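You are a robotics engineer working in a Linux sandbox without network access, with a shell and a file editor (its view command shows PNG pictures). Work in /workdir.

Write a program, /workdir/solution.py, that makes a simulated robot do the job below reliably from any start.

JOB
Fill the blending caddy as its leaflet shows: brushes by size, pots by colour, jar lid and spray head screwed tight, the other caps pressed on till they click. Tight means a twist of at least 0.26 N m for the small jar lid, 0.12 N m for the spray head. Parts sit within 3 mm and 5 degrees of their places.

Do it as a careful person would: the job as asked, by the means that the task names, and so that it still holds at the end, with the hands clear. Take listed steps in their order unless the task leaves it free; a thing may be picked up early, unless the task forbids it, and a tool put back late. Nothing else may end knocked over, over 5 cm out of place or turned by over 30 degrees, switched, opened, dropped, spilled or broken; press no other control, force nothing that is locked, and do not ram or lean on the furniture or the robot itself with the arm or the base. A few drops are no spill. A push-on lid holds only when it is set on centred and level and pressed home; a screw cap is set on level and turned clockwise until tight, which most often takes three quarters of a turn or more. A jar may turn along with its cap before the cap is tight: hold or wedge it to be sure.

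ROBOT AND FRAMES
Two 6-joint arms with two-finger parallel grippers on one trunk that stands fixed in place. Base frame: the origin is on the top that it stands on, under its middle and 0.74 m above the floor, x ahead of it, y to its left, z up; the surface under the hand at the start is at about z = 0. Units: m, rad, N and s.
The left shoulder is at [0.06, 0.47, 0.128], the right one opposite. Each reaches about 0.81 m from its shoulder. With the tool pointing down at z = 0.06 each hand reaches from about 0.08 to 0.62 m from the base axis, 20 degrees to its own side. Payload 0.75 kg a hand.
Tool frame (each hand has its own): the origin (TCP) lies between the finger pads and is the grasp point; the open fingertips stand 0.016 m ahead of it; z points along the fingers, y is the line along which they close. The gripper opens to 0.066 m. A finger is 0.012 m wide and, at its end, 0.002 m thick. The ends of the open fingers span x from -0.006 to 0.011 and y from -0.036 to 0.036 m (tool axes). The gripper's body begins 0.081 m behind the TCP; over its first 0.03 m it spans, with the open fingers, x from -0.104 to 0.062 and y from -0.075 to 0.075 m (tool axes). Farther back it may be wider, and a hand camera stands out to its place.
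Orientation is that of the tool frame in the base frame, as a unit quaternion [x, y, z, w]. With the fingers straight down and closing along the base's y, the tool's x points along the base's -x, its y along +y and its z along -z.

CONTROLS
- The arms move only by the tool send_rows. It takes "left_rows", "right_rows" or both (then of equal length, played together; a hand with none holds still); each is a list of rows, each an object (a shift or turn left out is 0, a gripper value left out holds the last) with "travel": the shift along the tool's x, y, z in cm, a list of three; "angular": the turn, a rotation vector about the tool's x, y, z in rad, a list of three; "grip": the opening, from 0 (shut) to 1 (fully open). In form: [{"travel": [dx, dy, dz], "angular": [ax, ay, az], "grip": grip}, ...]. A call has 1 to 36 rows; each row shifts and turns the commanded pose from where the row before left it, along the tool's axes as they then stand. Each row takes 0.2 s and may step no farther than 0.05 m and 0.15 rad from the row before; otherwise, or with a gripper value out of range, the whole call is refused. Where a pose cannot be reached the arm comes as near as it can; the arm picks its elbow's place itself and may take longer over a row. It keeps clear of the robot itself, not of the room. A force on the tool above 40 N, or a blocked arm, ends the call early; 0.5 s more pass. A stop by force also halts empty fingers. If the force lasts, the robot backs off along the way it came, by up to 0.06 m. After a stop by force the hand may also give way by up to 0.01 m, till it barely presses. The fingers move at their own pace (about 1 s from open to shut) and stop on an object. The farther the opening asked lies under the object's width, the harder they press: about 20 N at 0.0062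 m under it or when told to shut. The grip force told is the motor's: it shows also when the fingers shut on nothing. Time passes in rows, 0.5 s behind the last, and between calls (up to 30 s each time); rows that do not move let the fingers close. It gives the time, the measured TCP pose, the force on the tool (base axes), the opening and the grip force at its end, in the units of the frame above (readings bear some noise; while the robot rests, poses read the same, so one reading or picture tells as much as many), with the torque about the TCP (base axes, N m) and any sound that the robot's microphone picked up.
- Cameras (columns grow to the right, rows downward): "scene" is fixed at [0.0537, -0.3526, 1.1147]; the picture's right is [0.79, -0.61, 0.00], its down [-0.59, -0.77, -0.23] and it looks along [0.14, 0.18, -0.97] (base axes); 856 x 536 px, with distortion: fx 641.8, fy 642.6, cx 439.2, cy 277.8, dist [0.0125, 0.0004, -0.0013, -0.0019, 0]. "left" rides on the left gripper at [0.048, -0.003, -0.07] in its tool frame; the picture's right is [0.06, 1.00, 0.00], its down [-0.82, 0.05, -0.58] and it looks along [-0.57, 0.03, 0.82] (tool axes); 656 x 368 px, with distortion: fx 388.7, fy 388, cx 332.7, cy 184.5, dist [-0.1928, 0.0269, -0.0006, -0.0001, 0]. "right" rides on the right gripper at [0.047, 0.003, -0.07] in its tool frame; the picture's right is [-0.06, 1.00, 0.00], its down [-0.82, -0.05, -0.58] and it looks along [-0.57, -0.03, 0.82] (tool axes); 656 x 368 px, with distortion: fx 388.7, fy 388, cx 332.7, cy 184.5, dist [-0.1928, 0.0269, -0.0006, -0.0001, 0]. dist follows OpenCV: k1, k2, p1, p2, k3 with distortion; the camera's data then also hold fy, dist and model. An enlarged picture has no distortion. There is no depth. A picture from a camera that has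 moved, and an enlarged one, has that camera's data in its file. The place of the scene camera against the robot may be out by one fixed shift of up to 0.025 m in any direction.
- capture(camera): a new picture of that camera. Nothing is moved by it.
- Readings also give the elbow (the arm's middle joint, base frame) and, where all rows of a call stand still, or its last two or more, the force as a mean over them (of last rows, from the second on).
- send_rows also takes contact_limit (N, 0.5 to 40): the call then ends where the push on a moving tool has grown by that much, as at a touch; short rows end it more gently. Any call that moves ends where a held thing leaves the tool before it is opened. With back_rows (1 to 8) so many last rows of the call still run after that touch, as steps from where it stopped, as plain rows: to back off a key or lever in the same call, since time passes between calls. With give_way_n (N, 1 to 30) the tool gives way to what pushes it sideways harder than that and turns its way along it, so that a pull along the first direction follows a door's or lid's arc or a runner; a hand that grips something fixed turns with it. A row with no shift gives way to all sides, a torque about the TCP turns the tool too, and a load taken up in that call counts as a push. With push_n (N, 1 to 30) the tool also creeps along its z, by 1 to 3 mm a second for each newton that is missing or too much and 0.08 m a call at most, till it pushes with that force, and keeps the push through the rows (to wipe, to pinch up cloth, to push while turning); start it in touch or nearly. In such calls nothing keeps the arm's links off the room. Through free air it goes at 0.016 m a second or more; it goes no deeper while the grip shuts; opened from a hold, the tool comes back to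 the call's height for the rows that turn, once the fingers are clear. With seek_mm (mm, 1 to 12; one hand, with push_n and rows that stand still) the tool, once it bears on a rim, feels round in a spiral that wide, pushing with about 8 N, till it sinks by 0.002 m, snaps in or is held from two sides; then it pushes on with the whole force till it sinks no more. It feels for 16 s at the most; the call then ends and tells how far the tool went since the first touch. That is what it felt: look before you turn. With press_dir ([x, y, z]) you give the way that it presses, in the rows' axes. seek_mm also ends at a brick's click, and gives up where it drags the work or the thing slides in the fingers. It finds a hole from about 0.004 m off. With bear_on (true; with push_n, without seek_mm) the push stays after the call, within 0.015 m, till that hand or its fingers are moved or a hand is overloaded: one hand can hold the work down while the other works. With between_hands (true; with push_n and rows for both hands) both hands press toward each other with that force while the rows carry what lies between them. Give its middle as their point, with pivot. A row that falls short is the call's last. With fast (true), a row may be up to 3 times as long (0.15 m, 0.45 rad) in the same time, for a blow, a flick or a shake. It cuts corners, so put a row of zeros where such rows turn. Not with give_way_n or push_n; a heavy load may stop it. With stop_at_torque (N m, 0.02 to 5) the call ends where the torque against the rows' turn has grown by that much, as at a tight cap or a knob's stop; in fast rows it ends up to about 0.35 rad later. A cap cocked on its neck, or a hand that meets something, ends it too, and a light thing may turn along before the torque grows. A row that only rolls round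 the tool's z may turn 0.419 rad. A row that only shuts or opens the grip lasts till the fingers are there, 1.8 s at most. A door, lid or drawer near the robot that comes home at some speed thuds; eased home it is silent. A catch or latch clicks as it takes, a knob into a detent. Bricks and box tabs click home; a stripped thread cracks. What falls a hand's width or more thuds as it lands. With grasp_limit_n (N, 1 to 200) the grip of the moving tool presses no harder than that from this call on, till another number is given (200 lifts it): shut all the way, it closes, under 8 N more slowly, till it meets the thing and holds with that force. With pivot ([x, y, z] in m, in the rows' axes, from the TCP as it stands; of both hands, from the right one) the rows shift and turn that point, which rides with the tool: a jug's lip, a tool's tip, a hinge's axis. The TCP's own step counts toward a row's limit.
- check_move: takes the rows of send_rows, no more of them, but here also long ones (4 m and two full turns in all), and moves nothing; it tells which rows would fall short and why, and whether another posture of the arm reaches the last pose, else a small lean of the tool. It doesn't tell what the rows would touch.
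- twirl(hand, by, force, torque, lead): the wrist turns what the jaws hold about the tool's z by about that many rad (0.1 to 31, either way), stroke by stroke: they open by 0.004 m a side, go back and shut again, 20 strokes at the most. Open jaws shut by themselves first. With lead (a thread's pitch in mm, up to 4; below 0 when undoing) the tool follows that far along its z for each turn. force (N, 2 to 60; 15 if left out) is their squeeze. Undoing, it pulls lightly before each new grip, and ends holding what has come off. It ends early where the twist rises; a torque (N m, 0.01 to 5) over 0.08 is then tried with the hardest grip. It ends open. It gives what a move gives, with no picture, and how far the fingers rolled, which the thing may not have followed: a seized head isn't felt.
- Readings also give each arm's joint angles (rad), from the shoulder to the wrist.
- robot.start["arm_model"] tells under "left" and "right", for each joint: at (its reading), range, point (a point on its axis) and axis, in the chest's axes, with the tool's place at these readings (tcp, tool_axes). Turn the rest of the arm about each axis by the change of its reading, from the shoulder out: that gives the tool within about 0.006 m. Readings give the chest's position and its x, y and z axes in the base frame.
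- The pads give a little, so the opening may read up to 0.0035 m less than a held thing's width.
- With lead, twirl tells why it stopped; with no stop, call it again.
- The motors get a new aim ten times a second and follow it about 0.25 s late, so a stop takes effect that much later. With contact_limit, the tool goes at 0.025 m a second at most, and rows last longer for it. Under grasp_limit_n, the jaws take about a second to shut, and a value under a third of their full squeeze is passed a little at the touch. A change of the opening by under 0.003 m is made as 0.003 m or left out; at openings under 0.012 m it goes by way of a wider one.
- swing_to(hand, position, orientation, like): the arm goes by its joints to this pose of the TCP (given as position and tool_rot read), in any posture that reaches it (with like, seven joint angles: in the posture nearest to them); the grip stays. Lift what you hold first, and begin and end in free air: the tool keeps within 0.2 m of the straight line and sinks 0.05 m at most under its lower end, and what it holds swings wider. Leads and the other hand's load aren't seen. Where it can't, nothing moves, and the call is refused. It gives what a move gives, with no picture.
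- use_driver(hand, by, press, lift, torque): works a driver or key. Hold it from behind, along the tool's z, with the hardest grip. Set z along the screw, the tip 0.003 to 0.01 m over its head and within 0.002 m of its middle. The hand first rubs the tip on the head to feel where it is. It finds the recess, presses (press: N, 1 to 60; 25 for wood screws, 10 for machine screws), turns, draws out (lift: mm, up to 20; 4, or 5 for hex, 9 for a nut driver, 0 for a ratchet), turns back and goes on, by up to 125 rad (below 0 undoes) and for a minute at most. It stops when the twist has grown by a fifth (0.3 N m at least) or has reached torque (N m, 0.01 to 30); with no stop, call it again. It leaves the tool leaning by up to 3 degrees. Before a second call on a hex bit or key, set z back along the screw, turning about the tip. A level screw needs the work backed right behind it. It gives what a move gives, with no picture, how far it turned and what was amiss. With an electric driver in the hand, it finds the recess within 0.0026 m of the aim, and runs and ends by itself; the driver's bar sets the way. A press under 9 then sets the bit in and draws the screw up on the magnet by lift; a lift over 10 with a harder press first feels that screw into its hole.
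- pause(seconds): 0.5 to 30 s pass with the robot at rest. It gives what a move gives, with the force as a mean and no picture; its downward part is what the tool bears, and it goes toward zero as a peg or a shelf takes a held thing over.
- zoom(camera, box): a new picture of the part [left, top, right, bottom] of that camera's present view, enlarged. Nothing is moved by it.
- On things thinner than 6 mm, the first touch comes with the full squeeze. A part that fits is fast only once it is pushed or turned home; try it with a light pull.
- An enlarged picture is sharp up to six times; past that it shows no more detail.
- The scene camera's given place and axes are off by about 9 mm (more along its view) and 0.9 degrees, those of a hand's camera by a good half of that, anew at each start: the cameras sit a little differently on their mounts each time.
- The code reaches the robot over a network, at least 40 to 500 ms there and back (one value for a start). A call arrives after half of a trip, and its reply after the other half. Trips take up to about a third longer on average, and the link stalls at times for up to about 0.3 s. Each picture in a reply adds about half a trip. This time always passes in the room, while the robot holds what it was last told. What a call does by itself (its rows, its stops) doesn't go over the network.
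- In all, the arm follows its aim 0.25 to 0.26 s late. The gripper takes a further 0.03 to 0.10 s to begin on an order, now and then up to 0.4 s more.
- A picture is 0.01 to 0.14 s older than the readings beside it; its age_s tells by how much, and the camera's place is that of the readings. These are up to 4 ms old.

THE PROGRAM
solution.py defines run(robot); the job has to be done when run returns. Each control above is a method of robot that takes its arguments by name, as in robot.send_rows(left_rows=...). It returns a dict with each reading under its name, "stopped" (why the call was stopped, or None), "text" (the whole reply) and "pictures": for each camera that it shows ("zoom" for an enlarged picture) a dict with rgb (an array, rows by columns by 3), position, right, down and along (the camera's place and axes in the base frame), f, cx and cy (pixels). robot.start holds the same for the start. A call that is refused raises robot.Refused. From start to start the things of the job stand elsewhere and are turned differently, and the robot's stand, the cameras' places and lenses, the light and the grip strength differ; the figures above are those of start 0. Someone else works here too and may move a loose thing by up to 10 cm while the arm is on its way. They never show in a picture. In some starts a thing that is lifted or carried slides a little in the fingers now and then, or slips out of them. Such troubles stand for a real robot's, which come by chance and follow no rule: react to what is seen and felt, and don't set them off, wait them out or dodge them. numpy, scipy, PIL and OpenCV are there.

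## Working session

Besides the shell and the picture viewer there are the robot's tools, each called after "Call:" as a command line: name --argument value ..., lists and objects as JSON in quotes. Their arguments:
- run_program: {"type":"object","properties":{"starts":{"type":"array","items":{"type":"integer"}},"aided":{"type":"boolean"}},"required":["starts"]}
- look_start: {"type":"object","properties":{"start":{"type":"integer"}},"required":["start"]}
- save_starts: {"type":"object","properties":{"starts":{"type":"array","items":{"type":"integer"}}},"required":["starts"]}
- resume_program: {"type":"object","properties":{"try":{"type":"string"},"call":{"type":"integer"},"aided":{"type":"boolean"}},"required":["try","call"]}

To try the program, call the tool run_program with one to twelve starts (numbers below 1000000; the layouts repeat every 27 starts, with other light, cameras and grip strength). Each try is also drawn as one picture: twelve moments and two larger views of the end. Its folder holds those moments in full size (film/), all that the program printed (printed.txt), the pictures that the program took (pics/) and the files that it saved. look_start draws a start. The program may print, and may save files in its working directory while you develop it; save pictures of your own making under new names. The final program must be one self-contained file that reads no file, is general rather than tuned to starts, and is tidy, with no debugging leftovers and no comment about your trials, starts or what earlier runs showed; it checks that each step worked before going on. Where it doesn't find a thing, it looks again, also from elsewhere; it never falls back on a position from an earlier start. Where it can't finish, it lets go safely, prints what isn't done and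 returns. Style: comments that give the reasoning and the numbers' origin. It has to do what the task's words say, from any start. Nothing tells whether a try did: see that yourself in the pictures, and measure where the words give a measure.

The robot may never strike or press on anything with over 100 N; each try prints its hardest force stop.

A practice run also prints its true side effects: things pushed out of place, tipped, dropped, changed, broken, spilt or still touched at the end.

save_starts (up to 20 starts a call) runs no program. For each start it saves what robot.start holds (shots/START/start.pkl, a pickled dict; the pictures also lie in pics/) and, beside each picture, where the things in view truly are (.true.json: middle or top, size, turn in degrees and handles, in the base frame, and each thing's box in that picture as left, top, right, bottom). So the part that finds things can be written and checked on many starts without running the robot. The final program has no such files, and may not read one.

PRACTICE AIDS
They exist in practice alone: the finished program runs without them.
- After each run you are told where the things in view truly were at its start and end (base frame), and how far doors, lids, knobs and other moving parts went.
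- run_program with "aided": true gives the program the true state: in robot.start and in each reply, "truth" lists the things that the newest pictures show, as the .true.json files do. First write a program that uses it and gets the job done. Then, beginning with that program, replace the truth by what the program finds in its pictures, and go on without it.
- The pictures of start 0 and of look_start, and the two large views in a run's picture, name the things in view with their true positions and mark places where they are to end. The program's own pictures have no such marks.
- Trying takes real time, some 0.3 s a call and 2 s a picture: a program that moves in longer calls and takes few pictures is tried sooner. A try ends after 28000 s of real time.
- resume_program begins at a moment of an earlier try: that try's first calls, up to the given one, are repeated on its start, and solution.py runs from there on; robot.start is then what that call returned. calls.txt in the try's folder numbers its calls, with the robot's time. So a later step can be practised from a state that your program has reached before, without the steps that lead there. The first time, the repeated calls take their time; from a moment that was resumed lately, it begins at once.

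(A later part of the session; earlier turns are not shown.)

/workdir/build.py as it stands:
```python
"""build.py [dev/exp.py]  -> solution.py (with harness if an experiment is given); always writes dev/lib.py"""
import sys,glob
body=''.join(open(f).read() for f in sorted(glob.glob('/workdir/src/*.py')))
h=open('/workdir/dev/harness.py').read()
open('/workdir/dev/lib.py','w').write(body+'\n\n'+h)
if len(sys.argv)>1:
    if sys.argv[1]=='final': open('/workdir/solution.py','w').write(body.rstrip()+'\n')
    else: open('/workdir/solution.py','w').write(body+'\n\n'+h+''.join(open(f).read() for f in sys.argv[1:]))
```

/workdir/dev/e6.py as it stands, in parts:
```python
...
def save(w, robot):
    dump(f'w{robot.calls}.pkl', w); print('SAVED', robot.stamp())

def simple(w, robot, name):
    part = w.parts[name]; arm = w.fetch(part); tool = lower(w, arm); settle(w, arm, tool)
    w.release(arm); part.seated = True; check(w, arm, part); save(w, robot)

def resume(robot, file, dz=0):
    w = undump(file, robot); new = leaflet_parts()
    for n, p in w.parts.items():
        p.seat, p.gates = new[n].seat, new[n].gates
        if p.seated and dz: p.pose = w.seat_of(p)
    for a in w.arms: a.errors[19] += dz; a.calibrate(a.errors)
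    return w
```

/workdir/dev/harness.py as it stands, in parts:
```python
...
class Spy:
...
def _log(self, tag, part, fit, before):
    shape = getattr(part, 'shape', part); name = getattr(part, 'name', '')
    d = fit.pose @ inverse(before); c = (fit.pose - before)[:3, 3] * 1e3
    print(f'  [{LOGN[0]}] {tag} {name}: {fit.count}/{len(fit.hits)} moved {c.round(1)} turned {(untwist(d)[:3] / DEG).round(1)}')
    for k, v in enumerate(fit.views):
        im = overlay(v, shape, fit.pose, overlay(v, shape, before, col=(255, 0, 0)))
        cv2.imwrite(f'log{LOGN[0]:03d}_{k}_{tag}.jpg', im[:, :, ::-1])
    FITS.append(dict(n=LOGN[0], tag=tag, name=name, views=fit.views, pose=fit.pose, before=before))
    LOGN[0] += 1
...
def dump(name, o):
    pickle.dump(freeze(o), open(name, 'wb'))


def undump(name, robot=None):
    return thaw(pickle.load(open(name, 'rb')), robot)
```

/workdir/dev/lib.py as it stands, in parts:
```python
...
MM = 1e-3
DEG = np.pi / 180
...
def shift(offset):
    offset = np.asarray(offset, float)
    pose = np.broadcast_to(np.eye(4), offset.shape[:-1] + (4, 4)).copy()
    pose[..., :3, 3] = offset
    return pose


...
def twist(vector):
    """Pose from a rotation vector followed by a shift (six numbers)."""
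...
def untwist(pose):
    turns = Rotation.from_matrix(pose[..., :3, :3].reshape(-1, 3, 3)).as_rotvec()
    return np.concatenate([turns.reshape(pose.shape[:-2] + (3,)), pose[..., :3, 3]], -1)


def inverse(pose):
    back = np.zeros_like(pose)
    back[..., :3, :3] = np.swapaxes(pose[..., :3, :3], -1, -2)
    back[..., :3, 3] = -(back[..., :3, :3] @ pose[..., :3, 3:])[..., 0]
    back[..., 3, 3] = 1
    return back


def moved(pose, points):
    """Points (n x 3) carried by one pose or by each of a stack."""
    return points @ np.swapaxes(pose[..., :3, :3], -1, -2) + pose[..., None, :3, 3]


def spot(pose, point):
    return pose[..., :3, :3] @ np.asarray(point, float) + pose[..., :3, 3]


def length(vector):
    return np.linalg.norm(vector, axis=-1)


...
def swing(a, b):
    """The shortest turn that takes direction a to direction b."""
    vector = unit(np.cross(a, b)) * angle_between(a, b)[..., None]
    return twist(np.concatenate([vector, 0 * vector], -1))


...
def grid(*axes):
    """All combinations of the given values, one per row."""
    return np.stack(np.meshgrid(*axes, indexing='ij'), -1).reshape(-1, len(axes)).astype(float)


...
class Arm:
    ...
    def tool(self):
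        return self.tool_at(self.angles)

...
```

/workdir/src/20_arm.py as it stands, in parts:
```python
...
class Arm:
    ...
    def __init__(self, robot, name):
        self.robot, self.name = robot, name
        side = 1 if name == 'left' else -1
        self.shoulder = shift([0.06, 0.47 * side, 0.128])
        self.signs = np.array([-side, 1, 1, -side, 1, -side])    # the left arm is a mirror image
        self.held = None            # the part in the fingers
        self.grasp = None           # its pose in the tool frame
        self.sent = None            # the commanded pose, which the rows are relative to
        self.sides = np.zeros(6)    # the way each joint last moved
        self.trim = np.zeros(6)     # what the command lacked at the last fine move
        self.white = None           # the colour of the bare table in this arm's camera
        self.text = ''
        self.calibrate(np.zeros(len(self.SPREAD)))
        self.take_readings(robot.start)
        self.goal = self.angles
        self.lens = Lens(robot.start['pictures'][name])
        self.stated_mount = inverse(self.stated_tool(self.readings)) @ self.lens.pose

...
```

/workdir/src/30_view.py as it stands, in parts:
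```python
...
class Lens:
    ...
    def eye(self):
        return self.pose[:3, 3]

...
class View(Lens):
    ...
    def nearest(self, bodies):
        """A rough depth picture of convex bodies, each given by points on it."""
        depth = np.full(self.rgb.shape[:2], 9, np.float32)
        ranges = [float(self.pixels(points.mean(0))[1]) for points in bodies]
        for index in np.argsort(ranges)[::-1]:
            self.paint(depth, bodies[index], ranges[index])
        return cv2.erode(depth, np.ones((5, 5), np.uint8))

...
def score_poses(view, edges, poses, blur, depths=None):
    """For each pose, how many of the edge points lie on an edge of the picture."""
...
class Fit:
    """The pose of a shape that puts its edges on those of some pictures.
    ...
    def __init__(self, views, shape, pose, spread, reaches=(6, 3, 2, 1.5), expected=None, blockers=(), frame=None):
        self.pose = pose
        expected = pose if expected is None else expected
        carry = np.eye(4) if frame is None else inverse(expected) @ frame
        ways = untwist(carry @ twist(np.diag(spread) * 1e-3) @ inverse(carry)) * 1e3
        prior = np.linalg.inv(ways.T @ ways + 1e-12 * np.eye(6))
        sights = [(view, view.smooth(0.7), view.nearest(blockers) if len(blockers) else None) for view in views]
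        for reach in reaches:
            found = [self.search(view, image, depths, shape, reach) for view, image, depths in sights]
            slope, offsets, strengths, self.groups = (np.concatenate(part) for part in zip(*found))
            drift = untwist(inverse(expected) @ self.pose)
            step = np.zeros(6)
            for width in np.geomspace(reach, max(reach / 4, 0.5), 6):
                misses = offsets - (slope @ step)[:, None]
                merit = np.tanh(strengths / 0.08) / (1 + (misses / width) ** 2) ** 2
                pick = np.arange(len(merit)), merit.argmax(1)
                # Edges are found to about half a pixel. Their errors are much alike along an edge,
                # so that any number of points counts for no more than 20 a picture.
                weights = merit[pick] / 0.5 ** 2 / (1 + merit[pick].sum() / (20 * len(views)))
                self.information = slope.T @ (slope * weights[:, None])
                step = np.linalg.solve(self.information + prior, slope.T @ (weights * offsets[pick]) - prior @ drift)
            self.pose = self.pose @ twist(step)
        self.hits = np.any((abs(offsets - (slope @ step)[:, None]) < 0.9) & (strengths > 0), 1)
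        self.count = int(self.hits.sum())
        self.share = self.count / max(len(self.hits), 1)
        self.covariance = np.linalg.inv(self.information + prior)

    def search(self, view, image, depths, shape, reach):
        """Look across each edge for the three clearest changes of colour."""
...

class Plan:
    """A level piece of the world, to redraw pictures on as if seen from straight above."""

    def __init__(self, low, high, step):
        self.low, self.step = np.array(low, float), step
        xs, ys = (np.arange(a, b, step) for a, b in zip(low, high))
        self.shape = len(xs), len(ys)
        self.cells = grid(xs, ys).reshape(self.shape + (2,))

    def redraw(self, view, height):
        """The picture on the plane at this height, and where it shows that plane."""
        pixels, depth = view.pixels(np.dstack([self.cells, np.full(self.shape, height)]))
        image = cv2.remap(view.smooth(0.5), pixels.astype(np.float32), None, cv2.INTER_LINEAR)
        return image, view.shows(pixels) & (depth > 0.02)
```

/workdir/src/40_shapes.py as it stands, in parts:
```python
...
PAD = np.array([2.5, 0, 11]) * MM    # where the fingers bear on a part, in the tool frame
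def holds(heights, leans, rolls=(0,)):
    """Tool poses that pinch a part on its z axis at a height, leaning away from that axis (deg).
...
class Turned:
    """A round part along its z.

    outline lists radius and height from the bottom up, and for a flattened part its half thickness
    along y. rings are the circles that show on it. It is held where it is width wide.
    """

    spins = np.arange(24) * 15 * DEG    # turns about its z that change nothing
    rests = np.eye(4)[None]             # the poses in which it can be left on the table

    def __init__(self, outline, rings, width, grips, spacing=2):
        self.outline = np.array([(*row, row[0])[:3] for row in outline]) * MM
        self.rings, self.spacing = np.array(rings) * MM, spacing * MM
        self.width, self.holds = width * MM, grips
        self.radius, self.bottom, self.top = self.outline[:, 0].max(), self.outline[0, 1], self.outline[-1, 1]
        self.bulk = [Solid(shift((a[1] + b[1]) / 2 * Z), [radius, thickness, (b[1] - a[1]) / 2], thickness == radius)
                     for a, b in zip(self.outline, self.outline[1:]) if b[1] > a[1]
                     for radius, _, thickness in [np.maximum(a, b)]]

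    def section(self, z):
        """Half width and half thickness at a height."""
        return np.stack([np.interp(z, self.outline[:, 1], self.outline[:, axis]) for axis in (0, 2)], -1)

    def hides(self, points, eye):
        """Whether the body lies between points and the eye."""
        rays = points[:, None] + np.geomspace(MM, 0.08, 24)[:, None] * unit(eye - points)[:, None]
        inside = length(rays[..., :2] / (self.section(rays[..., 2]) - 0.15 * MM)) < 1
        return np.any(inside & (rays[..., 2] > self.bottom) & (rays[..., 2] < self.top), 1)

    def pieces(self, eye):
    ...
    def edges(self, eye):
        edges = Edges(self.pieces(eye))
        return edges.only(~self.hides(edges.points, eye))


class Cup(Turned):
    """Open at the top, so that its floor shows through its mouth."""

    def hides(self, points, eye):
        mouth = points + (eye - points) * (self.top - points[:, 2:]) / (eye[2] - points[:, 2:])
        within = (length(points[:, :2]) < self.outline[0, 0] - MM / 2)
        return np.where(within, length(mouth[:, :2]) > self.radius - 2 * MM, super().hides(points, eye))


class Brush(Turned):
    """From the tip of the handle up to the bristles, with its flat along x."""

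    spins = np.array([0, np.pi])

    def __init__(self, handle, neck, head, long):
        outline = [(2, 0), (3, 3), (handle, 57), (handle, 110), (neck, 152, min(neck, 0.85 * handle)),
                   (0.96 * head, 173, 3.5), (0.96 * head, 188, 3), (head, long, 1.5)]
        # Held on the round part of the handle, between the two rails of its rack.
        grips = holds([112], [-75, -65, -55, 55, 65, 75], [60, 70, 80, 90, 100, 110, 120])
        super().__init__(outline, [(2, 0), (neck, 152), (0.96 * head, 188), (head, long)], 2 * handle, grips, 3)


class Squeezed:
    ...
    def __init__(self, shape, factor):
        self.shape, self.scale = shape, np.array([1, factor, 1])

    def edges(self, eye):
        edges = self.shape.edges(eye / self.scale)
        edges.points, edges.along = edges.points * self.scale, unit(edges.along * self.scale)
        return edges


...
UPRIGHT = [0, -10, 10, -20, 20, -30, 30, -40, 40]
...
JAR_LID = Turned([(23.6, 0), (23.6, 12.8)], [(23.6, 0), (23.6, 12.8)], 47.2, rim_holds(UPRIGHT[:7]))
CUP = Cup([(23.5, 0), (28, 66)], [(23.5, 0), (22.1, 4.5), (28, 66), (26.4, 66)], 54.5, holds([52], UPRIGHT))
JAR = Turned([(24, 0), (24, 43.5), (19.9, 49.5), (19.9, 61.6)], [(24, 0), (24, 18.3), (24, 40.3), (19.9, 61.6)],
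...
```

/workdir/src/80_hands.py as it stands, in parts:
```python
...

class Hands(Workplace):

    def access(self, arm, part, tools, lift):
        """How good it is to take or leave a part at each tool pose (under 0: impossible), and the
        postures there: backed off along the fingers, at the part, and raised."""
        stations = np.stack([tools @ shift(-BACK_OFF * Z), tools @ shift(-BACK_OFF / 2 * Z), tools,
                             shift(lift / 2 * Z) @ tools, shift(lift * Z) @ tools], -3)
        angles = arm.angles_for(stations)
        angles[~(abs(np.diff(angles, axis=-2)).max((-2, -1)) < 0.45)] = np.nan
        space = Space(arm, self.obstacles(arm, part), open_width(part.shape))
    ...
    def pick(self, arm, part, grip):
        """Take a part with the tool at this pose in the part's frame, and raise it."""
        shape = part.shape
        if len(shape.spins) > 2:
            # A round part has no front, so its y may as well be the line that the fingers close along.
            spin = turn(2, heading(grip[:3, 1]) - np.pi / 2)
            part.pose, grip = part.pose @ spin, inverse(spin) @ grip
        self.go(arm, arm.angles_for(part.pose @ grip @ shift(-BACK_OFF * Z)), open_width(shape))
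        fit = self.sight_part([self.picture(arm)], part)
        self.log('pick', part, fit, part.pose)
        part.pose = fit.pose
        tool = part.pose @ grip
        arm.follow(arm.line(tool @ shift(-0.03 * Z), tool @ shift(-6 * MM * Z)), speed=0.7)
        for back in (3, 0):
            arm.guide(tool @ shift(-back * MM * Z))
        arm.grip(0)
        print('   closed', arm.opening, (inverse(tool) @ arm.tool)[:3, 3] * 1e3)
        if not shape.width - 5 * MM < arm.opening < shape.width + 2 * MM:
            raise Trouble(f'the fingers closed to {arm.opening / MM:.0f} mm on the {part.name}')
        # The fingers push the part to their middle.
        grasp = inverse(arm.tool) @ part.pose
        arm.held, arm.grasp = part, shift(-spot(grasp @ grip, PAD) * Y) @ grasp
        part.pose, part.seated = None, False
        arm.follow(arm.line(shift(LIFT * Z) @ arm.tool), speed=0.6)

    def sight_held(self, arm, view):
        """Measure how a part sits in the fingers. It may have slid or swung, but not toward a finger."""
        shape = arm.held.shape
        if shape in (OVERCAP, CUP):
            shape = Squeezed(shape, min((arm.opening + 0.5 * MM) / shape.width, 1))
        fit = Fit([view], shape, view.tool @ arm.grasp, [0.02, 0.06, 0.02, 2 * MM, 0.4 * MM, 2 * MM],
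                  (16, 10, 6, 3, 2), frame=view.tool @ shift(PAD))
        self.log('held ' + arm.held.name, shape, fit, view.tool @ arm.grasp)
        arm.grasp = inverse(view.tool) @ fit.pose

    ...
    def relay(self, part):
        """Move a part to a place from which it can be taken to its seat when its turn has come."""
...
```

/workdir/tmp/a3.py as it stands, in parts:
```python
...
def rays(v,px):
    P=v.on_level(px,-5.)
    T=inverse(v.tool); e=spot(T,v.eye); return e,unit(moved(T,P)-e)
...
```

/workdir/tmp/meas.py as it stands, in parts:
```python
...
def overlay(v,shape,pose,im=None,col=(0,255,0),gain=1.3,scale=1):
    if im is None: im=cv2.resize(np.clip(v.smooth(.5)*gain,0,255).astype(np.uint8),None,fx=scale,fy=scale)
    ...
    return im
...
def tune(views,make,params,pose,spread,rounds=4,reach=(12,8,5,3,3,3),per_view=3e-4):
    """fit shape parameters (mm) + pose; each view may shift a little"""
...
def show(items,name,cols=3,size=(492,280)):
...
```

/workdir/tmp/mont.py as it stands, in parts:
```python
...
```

View /workdir/tmp/a.png

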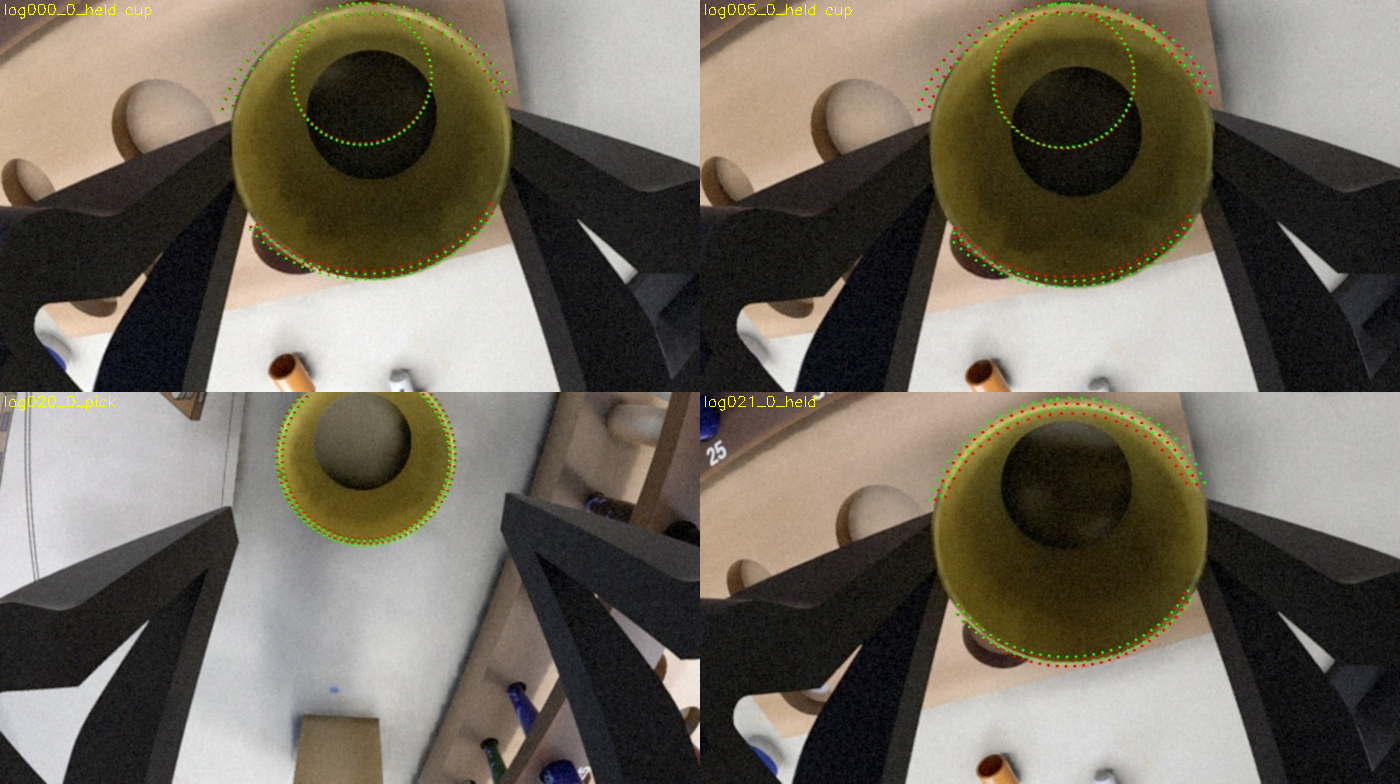

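```bash
cd /workdir && python3 - <<'EOF'
s=open('src/30_view.py').read()
s=s.replace('''class Plan:
''','''def fit_around(views, shape, pose, frame, offsets, spread, blockers=()):
    """Fit a shape that may be further off than Fit can see: try it at many offsets (turns and shifts
    in a frame) and refine the likeliest. Another pose has to match clearly better than the given one."""
    poses = frame @ twist(offsets) @ inverse(frame) @ pose
    ends = moved(poses, np.array([shape.bottom * Z, shape.top * Z, 0.02 * X]))
    scores = sum(score_poses(view, shape.edges(spot(inverse(pose), view.eye)), poses, 3,
                             view.nearest(blockers) if len(blockers) else None) for view in views)
    scores *= 1 - 0.1 * length(offsets / (abs(offsets).max(0) + 1e-9))
    best = Fit(views, shape, pose, spread, (10, 6, 4, 3, 2), blockers=blockers, frame=frame)
    bar = 1.08 * best.count + 2
    for _ in range(3):
        index = scores.argmax()
        scores[length(ends - ends[index]).max(1) < 4 * MM] = -np.inf
        fit = Fit(views, shape, poses[index], 2 * np.array(spread), (6, 4, 3, 2), blockers=blockers, frame=frame)
        if fit.count > bar:
            best, bar = fit, fit.count
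    return best


class Plan:
''')
open('src/30_view.py','w').write(s)
s=open('src/40_shapes.py').read()
s=s.replace("        self.shape, self.scale = shape, np.array([1, factor, 1])\n","        self.shape, self.scale = shape, np.array([1, factor, 1])\n        self.bottom, self.top = shape.bottom, shape.top\n")
open('src/40_shapes.py','w').write(s)
s=open('src/80_hands.py').read()
s=s.replace('''        fit = Fit([view], shape, view.tool @ arm.grasp, [0.02, 0.06, 0.02, 2 * MM, 0.4 * MM, 2 * MM],
                  (16, 10, 6, 3, 2), frame=view.tool @ shift(PAD))
''','''        slides = np.arange(-9, 10, 1.5) * MM
        fit = fit_around([view], shape, view.tool @ arm.grasp, view.tool @ shift(PAD),
                         grid([0], np.arange(-24, 25, 2) * DEG, [0], slides, [0], slides),
                         [0.015, 0.04, 0.015, MM, 0.4 * MM, MM])
''')
open('src/80_hands.py','w').write(s)
EOF
python3 build.py; cat > tmp/f1.py <<'EOF'
from meas import *
F=undump('/workdir/runs/026_start0/fits.pkl'); ims=[]
class W(Hands):
    def __init__(s): pass
    def log(s,tag,shape,fit,before): print(fit.count,len(fit.hits),untwist(inverse(before)@fit.pose)*np.r_[[1/DEG]*3,[1e3]*3]); ims.append(overlay(fit.views[0],shape,fit.pose))
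for f in F:
    if f['tag'].startswith('held'):
        v=f['views'][0]; a=v.arm; a.grasp=inverse(v.tool)@f['before']; t=time.time(); W().sight_held(a,v); print(time.time()-t, (v.tool@a.grasp)[:3,3], spot(v.tool@a.grasp,.033*Z))
show(ims,'/workdir/tmp/a.png',2,(700,393))
EOF
cd tmp; python3 f1.py
```

```text
99 184 [ 0.0288 -0.2297 -0.0966  0.1149  0.2357  1.2026]
0.28291964530944824 [ 0.2996 -0.2564  0.0492] [ 0.2994 -0.2566  0.0822]
106 184 [-0.2454  0.1413 -0.0252 -0.1512 -0.0435  0.1586]
0.24712848663330078 [ 0.2998 -0.256   0.0494] [ 0.2995 -0.2564  0.0824]
118 190 [-1.326  -4.4444  0.3095  5.137  -0.7325 -0.5662]
0.25264477729797363 [ 0.296  -0.2548  0.0476] [ 0.2981 -0.2563  0.0805]
125 191 [-0.9437 -4.1863 -0.174   5.1612 -0.1862 -0.6568]
0.25220179557800293 [ 0.2937 -0.2556  0.047 ] [ 0.2957 -0.2568  0.0799]
```

View /workdir/tmp/a.png

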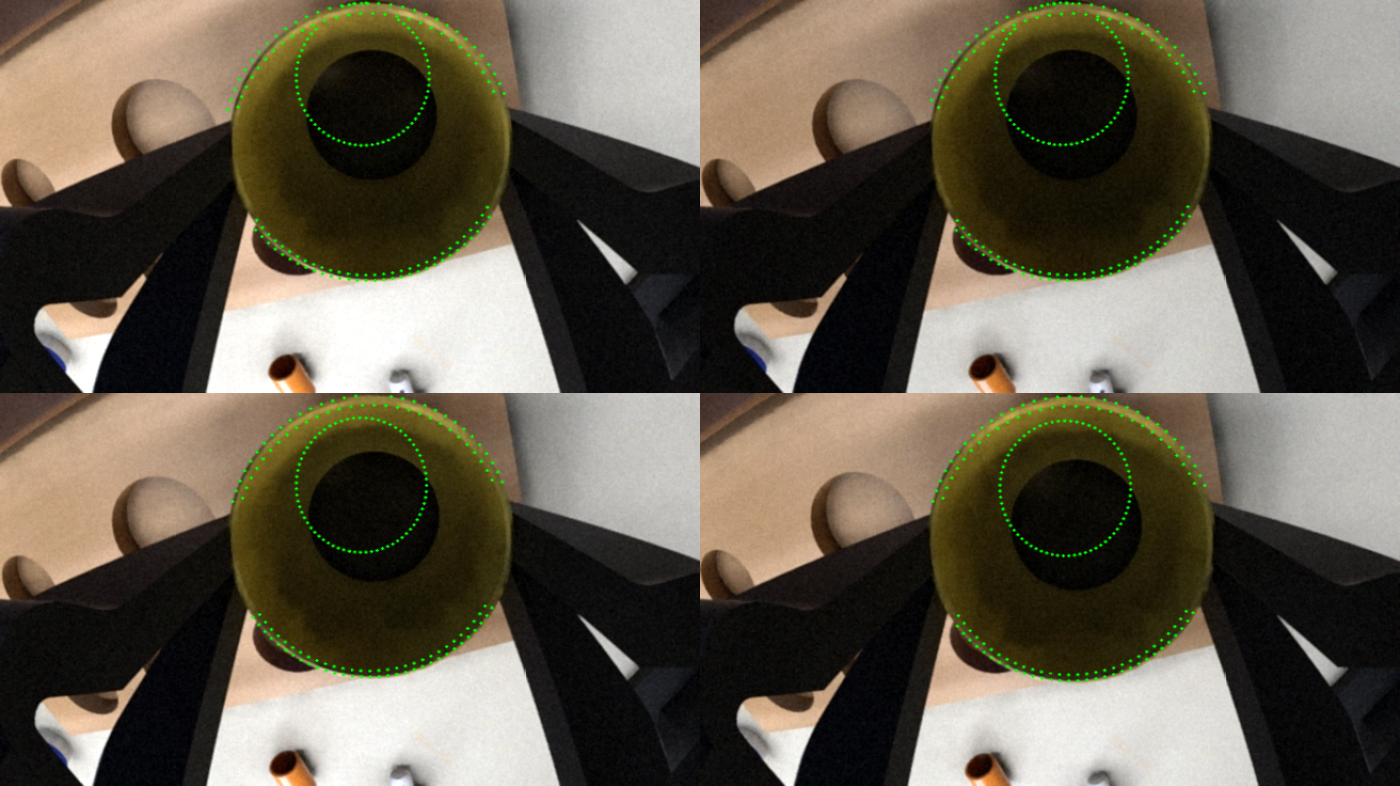

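```bash
cd /workdir && python3 - <<'EOF'
s=open('src/30_view.py').read()
s=s.replace('''        self.hits = np.any((abs(offsets - (slope @ step)[:, None]) < 0.9) & (strengths > 0), 1)
        self.count = int(self.hits.sum())
        self.share = self.count / max(len(self.hits), 1)
''','''        # A point counts as a hit as far as it lies on a clear edge with no much clearer one beside it.
        found = [self.search(view, image, depths, shape, 5) for view, image, depths in sights]
        _, offsets, strengths, self.groups = (np.concatenate(part) for part in zip(*found))
        here = np.max(strengths * np.clip(2 - abs(offsets) / 0.8, 0, 1), 1, initial=0)
        self.hits = np.tanh(here / 0.04) * np.minimum(here / (0.6 * strengths[:, 0] + 1e-9), 1)
        self.count = self.hits.sum()
        self.share = self.count / max(len(self.hits), 1)
''')
s=s.replace("slope, offsets, strengths, self.groups = (np.concatenate(part) for part in zip(*found))\n            drift","slope, offsets, strengths, _ = (np.concatenate(part) for part in zip(*found))\n            drift")
open('src/30_view.py','w').write(s)
s=open('src/40_shapes.py').read()
s=s.replace("(22.1, 4.5), (28, 66), (26.4, 66)]","(21.6, 3), (28, 66)]")
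open('src/40_shapes.py','w').write(s)
s=open('src/20_arm.py').read()
s=s.replace("""        self.grasp = None           # its pose in the tool frame
""","""        self.hold = None            # the tool's pose in the part's frame, as it was meant to be
        self.grasp = None           # the part's pose in the tool frame, as it was last seen
""")
open('src/20_arm.py','w').write(s)
s=open('src/80_hands.py').read()
s=s.replace('''        # The fingers push the part to their middle.
        grasp = inverse(arm.tool) @ part.pose
        arm.held, arm.grasp = part, shift(-spot(grasp @ grip, PAD) * Y) @ grasp
''','''        arm.held, arm.hold, arm.grasp = part, grip, pinched(inverse(arm.tool) @ part.pose, grip)
''')
s=s.replace('''class Hands(Workplace):
''','''def pinched(grasp, hold):
    """The fingers push a part to their middle and square to them; it can only slide and swing."""
    slip = untwist(shift(-PAD) @ grasp @ hold @ shift(PAD)) * [0, 1, 0, 1, 0, 1]
    return shift(PAD) @ twist(slip) @ shift(-PAD) @ inverse(hold)


class Hands(Workplace):
''')
s=s.replace("fit = fit_around([view], shape, view.tool @ arm.grasp, view.tool","fit = fit_around([view], shape, view.tool @ pinched(arm.grasp, arm.hold), view.tool")
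open('src/80_hands.py','w').write(s)
s=open('dev/harness.py').read()
s=s.replace("{fit.count}/","{fit.count:.0f}/")
open('dev/harness.py','w').write(s)
EOF
python3 build.py; cd tmp; sed -i 's/a.grasp=inverse(v.tool)@f\[.before.\];/a.hold=holds([52],[-10])[0]; a.grasp=inverse(a.hold);/' f1.py; python3 f1.py
```

```text
90.61746004310334 132 [ 0.3319 -7.7598 -0.0325  7.0081  0.4374  1.803 ]
0.23120379447937012 [ 0.2852 -0.2535  0.0451] [ 0.2922 -0.2552  0.0773]
89.37010865079074 132 [ 0.501  -7.8104  0.0004  7.0361  0.374   1.6728]
0.19363927841186523 [ 0.2853 -0.2533  0.0452] [ 0.2923 -0.2549  0.0774]
75.86855656920257 130 [ 0.4037 -0.2999 -0.0162  0.2691  0.6423  3.0907]
0.19985127449035645 [ 0.2931 -0.2557  0.0449] [ 0.2959 -0.2564  0.0778]
87.11581613344168 131 [  0.655  -11.9425  -0.1803  13.0529   1.358    2.2175]
0.19689726829528809 [ 0.2794 -0.2532  0.0435] [ 0.288  -0.2555  0.0752]
```

View /workdir/tmp/a.png

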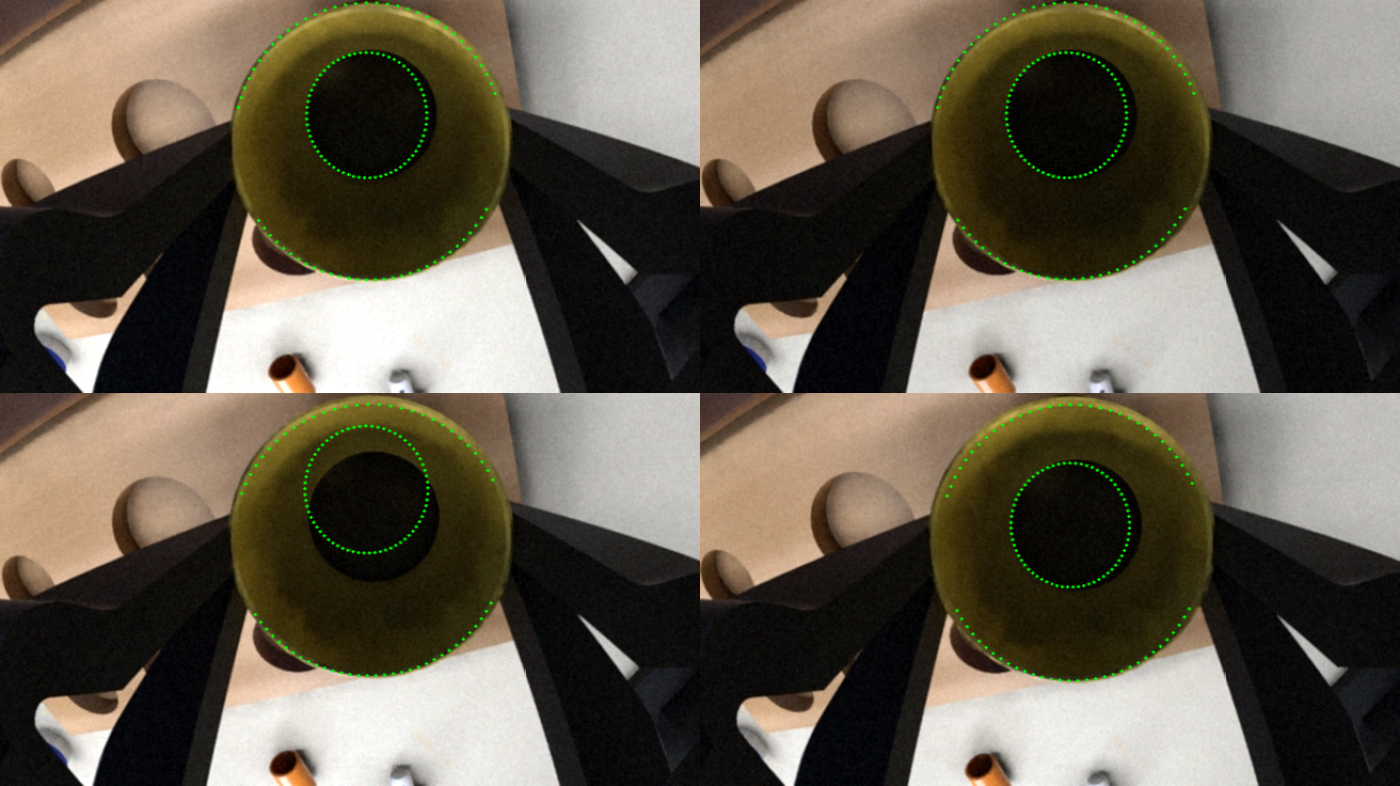

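```bash
cd /workdir && sed -i 's/(21.6, 3), (28, 66)\]/(22.2, 3), (28, 66)]/' src/40_shapes.py && sed -i 's/if shape in (OVERCAP, CUP):/if shape is OVERCAP:/; s/\[0.015, 0.04, 0.015, MM, 0.4 \* MM, MM\]/[0.02, 0.04, 0.015, MM, 0.4 * MM, MM]/' src/80_hands.py && python3 build.py && (cd tmp; python3 f1.py) && cat > dev/e7.py <<'EOF'
def run(robot):
    robot = Spy(robot, 335); w = resume(robot, '/workdir/runs/025_start0/w335.pkl'); P = w.parts
    try:
        for n in ('cup', 'jar', 'bottle'): simple(w, robot, n)
        w.relay(P['jar lid'])
    except Exception: traceback.print_exc()
    save(w, robot); dump('fits.pkl', FITS)
EOF
python3 build.py dev/e6.py dev/e7.py
```

```text
129.3350339286681 134 [ 1.6797 -7.8346 -0.0801  7.1022  2.1663  1.676 ]
0.19828128814697266 [ 0.2847 -0.2552  0.045 ] [ 0.2919 -0.2561  0.0772]
127.38599357321678 134 [ 1.6341 -7.7184 -0.077   6.9879  2.1169  1.6602]
0.18155384063720703 [ 0.2849 -0.255   0.0451] [ 0.292  -0.2559  0.0774]
125.31708236381505 131 [  2.3375 -10.6351  -0.0715   9.8978   2.7802   2.9461]
0.18404006958007812 [ 0.2832 -0.2554  0.0456] [ 0.292  -0.2564  0.0774]
87.79652740302546 132 [  2.3906 -12.0966   0.0187  13.367    2.8416   1.9909]
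0.18300342559814453 [ 0.2787 -0.2546  0.0432] [ 0.2876 -0.2559  0.075 ]
```

Call:
resume_program --try "025_start0" --call 335

```text
start 0: the program ran to its end; ended at 818 s after 91 calls; force stops 0; side effects: kit jar lid is still touched; picture: runs/027_start0/film.png
truly, at the start (base frame, m): blending caddy middle [0.295, -0.17, 0.045], turned -90.0 degrees; white paint pot middle [0.265, 0.032, 0.022], turned -83.0 degrees; teal paint pot middle [0.208, 0.104, 0.022], turned -146.0 degrees; blue paint pot middle [0.17, 0.043, 0.022], turned -89.0 degrees; purple paint pot middle [0.282, 0.102, 0.022], turned -91.0 degrees; small mist bottle middle [0.459, 0.052, 0.037], turned -173.0 degrees; small retarder jar middle [0.407, 0.203, 0.031], turned -96.0 degrees; rinse cup middle [0.477, -0.259, 0.033], turned -83.0 degrees; brush bridge middle [0.345, -0.355, 0.005], turned 0.0 degrees; white blending brush middle [0.343, -0.514, 0.018], turned 88.0 degrees; green blending brush middle [0.348, -0.411, 0.019], turned 88.0 degrees; blue blending brush middle [0.341, -0.621, 0.02], turned 88.0 degrees; red blending brush middle [0.351, -0.465, 0.021], turned 88.0 degrees; black blending brush middle [0.349, -0.569, 0.021], turned 88.0 degrees; white pot lid middle [0.309, 0.18, 0.006], turned -82.0 degrees; teal pot lid middle [0.357, 0.02, 0.006], turned -90.0 degrees
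truly, at the end (base frame, m): blending caddy middle [0.295, -0.17, 0.045], turned -90.0 degrees; white paint pot middle [0.265, 0.032, 0.022], turned -83.0 degrees; teal paint pot middle [0.208, 0.104, 0.022], turned -146.0 degrees; blue paint pot middle [0.17, 0.043, 0.022], turned -89.0 degrees; purple paint pot middle [0.282, 0.102, 0.022], turned -91.0 degrees; small mist bottle middle [0.298, -0.08, 0.049], turned 112.0 degrees; small retarder jar middle [0.298, -0.169, 0.043], turned -155.0 degrees; rinse cup middle [0.298, -0.259, 0.045], turned -23.0 degrees; brush bridge middle [0.37, -0.169, 0.079], turned -90.0 degrees; white blending brush middle [0.371, -0.074, 0.116], turned 90.0 degrees; green blending brush middle [0.369, -0.112, 0.117], turned 90.0 degrees; blue blending brush middle [0.369, -0.157, 0.119], turned 90.0 degrees; red blending brush middle [0.371, -0.206, 0.122], turned 91.0 degrees; black blending brush middle [0.366, -0.259, 0.124], turned 90.0 degrees; white pot lid middle [0.309, 0.18, 0.006], turned -82.0 degrees; teal pot lid middle [0.357, 0.02, 0.006], turned -90.0 degrees
[-4.5 19.  -0.8]
   gate -1.5: above 1.0 [-0.8941 -0.2493] [-0.5  1.3  2.8]
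   gate -4: above 3.1 [-0.9179 -0.6103] [-0.1 -1.   2.6]
BLOCKED
  [8] held jar : 33/54 moved [0.2 0.1 0.1] turned [-0.  -0.4  0.1]
  [9] caddy : 56/57 moved [-0.1  0.1  0.1] turned [0. 0. 0.]
   gate 7: above 1.7 [-0.7743 -1.0487] [ 1.6 -5.8  0.3]
   gate 5: above -3.1 [-0.6161  0.6622] [ 2.8 -9.1  2. ]
   gate 3: above -0.7 [-0.1092  1.3815] [-5.3 19.2 -0.5]
   gate 1: above 1.5 [-1.0891 -0.3043] [-3.9 13.8 -0.7]
   gate -1.5: above 0.1 [-0.0501 -1.0297] [-0.7 -1.   2.5]
   gate -4: above 2.2 [ 0.2729 -0.4591] [-4.  14.7  1. ]
   settle 3 2.9 [ 0.7 -3.1  2.1] []
   rests at 18.4
  [10] caddy : 135/144 moved [ 0. -0.  0.] turned [ 0. -0.  0.]
  [11] check jar: 117/178 moved [ 0.2 -0.6 -2.1] turned [-2.1 -1.7 -0. ]
   vs seat [   3.4748    1.203  -135.2699    1.433     0.2015    3.8447]
SAVED [c392 p7 sim 744 real 83 wait 79]
fetch bottle right lean -30.0
  [12] pick bottle: 94/109 moved [-0.2  0.7  1.2] turned [ 0. -0.  0.]
   closed 0.0348 [-1.1737 -0.6993  0.8761]
  [13] held bottle : 29/44 moved [-1.   1.8 -0.2] turned [2.7 1.4 0. ]
  [14] caddy : 55/57 moved [-0.   0.1 -0.1] turned [ 0.  -0.   0.1]
   gate 7: above -0.2 [0.2925 1.1844] [-0.4 -1.2  1.9]
   gate 5: above 0.8 [-0.7075  0.0639] [3.3 9.7 0.2]
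   gate 3: above 0.9 [-0.6844  0.7085] [1.2 3.1 2.1]
   gate 1: above 0.6 [-0.2447  0.1841] [0.  1.6 3.3]
   gate -1.5: above 0.9 [-0.1106 -0.1746] [-0.1  1.   3. ]
   gate -4: above 0.9 [-0.1971  0.0073] [0.3 2.3 4. ]
   settle 3 0.3 [1.4 6.7 1.4] []
   settle 1 0.7 [0.5 5.5 4.2] []
   settle -1 2.7 [-2.  -4.9  5.4] []
   rests at 14.1
  [15] caddy : 61/63 moved [-0.2 -0.1 -0.1] turned [ 0. -0. -0.]
  [16] check bottle: 64/75 moved [-1.   1.4 -2.6] turned [2.2 2.3 0. ]
   vs seat [  -3.7437   -2.0394 -149.6433   -1.4774   -1.216    -0.9469]
SAVED [c418 p10 sim 797 real 123 wait 117]
relay jar lid left [ 0.12 -0.04  0.  ]
  [17] pick jar lid: 87/88 moved [ 0.6 -1.   1.6] turned [-0. -0.  0.]
   closed 0.0471 [1.9704 0.1966 2.8151]
Traceback (most recent call last):
  File "solution.py", line 1703, in run
    w.relay(P['jar lid'])
    ~~~~~~~^^^^^^^^^^^^^^
  File "solution.py", line 1526, in relay
    self.carry(arm, stop, LIFT)
    ~~~~~~~~~~^^^^^^^^^^^^^^^^^
  File "solution.py", line 1442, in carry
    raise Trouble(f'the {part.name} cannot be put down as it is held')
<run_path>.Trouble: the jar lid cannot be put down as it is held
SAVED [c426 p11 sim 818 real 135 wait 127]
```

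```bash
cd /workdir && head -34 runs/027_start0/printed.txt && python3 tmp/mont.py tmp/a.png 3 520 $(ls runs/027_start0/log0{01,04,05,06,11,12,13,16,17}*.jpg | tr ' ' '?')
```

```text
fetch cup right lean -10.0
  [0] pick cup: 106/135 moved [ 0.3  0.1 -0.1] turned [0. 0. 0.]
   closed 0.0528 [-0.4369  0.1086 -0.8139]
  [1] held cup : 123/133 moved [-0.  -0.5 -0.7] turned [ 0.   0.3 -0. ]
  [2] caddy : 48/56 moved [ 0.4 -0.5  0.2] turned [-0. -0. -0.]
   gate 7: above 0.0 [0.9399 0.1899] [ 0.5 -0.2  2.8]
   gate 5: above 0.2 [0.1232 0.2772] [-0.4  0.3  1.9]
   gate 3: above 0.5 [0.7914 1.2005] [4.4 5.6 0.7]
   gate 1: above -0.7 [-0.6666  0.111 ] [-0.6  0.9  3. ]
   gate -1.5: above -0.8 [-1.1997 -0.5597] [-3.3 -4.6 -0.5]
   gate -4: above -0.1 [0.7185 0.3768] [-0.9  0.4  3.5]
   settle 3 0.4 [1.1 0.9 4.2] []
   settle 1 -0.7 [0.5 1.6 4.1] []
   settle -1 -0.0 [-0.6 -2.1  5.6] []
   settle -3 1.8 [-3.4 -2.4  9.2] []
   settle -5 3.9 [ 0.2 -0.5 13.4] []
   rests at 11.1
  [3] caddy : 131/137 moved [ 0.   0.2 -0.2] turned [-0.  -0.  -0.1]
  [4] check cup: 100/121 moved [-1.3  0.2  0.5] turned [0.2 1.1 0. ]
   vs seat [  -0.864    -0.2521 -104.7214   -0.7857    0.582    -0.609 ]
SAVED [c361 p3 sim 689 real 35 wait 33]
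fetch jar left lean -40.0
  [5] pick jar: 123/180 moved [ 1.  -0.9  0.5] turned [-0. -0.  0.]
   closed 0.044 [-0.4531  0.5821  0.0882]
  [6] held jar : 34/60 moved [ 0.8 -1.   1.5] turned [-0.9 -0.4 -0.1]
  [7] caddy : 59/60 moved [-0.   0.1  0.4] turned [-0.  0.  0.]
   gate 7: above 0.6 [0.77   0.1204] [-2.5  9.8  0.9]
   gate 5: above -0.5 [ 0.741  -0.7008] [  5.6 -19.9  -1.2]
   gate 3: above -2.1 [ 0.6787 -0.1076] [  5.6 -14.1   0.2]
   gate 1: above 0.4 [-0.6915  0.3516] [-4.5 19.  -0.8]
   gate -1.5: above 1.0 [-0.8941 -0.2493] [-0.5  1.3  2.8]
   gate -4: above 3.1 [-0.9179 -0.6103] [-0.1 -1.   2.6]
BLOCKED
  [8] held jar : 33/54 moved [0.2 0.1 0.1] turned [-0.  -0.4  0.1]
```

View /workdir/tmp/a.png

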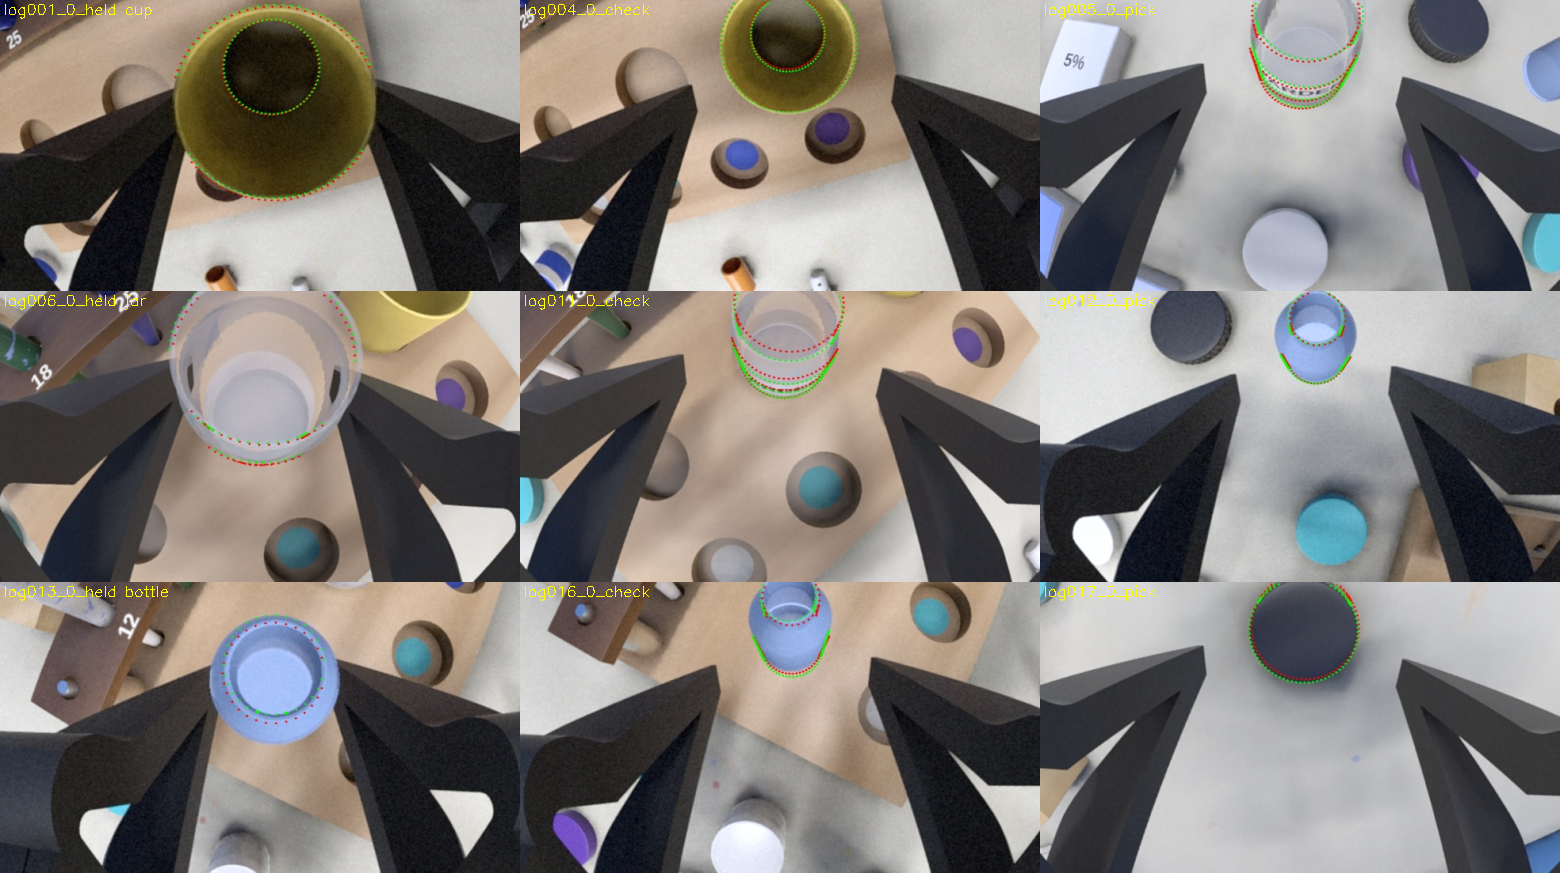

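```bash
cd /workdir && python3 - <<'EOF'
s=open('src/40_shapes.py').read()
a=s.index('class Cup(Turned):'); b=s.index('class Brush(Turned):'); s=s[:a]+s[b:]
s=s.replace("def __init__(self, outline, rings, width, grips, spacing=2):","def __init__(self, outline, rings, width, grips, spacing=2, mouth=0):")
s=s.replace("        self.width, self.holds = width * MM, grips\n","        self.width, self.holds, self.mouth = width * MM, grips, mouth * MM\n")
s=s.replace("along y. rings are the circles that show on it. It is held where it is width wide.","along y. rings are the circles that show on it, or in it through a mouth of some radius. It is\n    held where it is width wide.")
s=s.replace('''        return np.any(inside & (rays[..., 2] > self.bottom) & (rays[..., 2] < self.top), 1)
''','''        hidden = np.any(inside & (rays[..., 2] > self.bottom) & (rays[..., 2] < self.top), 1)
        if self.mouth and eye[2] > self.top:
            exits = points + (eye - points) * (self.top - points[:, 2:]) / (eye[2] - points[:, 2:])
            inner = length(points[:, :2]) < self.section(points[:, 2])[:, 0] - 0.7 * MM
            hidden &= ~(inner & (length(exits[:, :2]) < self.mouth))
        return hidden
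''')
s=s.replace("CUP = Cup(","CUP = Turned(").replace("54.5, holds([52], UPRIGHT))","54.5, holds([52], UPRIGHT), mouth=26)")
open('src/40_shapes.py','w').write(s)
EOF
python3 build.py; cat > tmp/m7.py <<'EOF'
from meas import *
F=undump('/workdir/runs/027_start0/fits.pkl'); ims=[]
I=np.eye(4)[None]
mkb=lambda p:Turned([(18,0),(18,p[0]),(p[1],58),(p[1],p[2])],[(18,0),(18,p[0]),(p[1],p[2]),(p[3],p[2]),(p[4],2)],36,I,1.5,8.5)
mkj=lambda p:Turned([(24,0),(24,p[0]),(p[1],49.5),(p[1],p[2])],[(24,0),(24,18.3),(24,40.3),(24,p[0]),(p[1],p[2]),(p[3],p[2]),(p[4],p[5])],48,I,1.5,18)
for ns,mk,p0,key in (((12,13,16),mkb,[48,10.3,73.5,8.6,16.5],'bottle'),((5,6,11),mkj,[43.5,20.3,62,18.5,22,3],'jar')):
  for n in ns:
    f=F[n]; P=f['before'] if n not in (11,16) else f['pose']
    sp=np.array([.02,.02,0,.002,.002,.001])
    P=fit_around(f['views'],mk(p0),P,P@shift(.035*Z),grid([0],[0],[0],*[np.arange(-3,4)*1e-3]*3),sp/2).pose
    p,P,sh=tune(f['views'],mk,p0,P,sp/4,reach=(6,4,3,3)); print(n,p.round(1),P[:3,3],P[:3,2])
    im=overlay(f['views'][0],mk(p),P,scale=2,gain=1.1); ims.append(im[:440,330:1010])
show(ims,'/workdir/tmp/a.png',3,(520,336))
EOF
cd tmp; python3 m7.py
```

```text
12 [48.3 10.2 73.4  9.  17.7] [0.4581 0.0547 0.0007] [-0.0076 -0.0018  1.    ]
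13 [48.1  9.9 73.8  8.9 16.8] [ 0.2964 -0.0761  0.0626] [-0.001  -0.0036  1.    ]
16 [48.5  9.2 72.4  9.2 16.9] [ 0.2975 -0.0782  0.0127] [-0.0005  0.0009  1.    ]
5 [42.8 20.8 61.9 19.2 22.   2.9] [0.4075 0.204  0.0002] [-0.0205 -0.002   0.9998]
6 [41.9 20.6 61.6 19.3 22.8  1.1] [ 0.2979 -0.1662  0.0583] [0.0046 0.0114 0.9999]
11 [39.8 20.3 62.1 18.8 18.9  1.6] [ 0.298  -0.1693  0.0159] [-0.0384  0.0602  0.9974]
```

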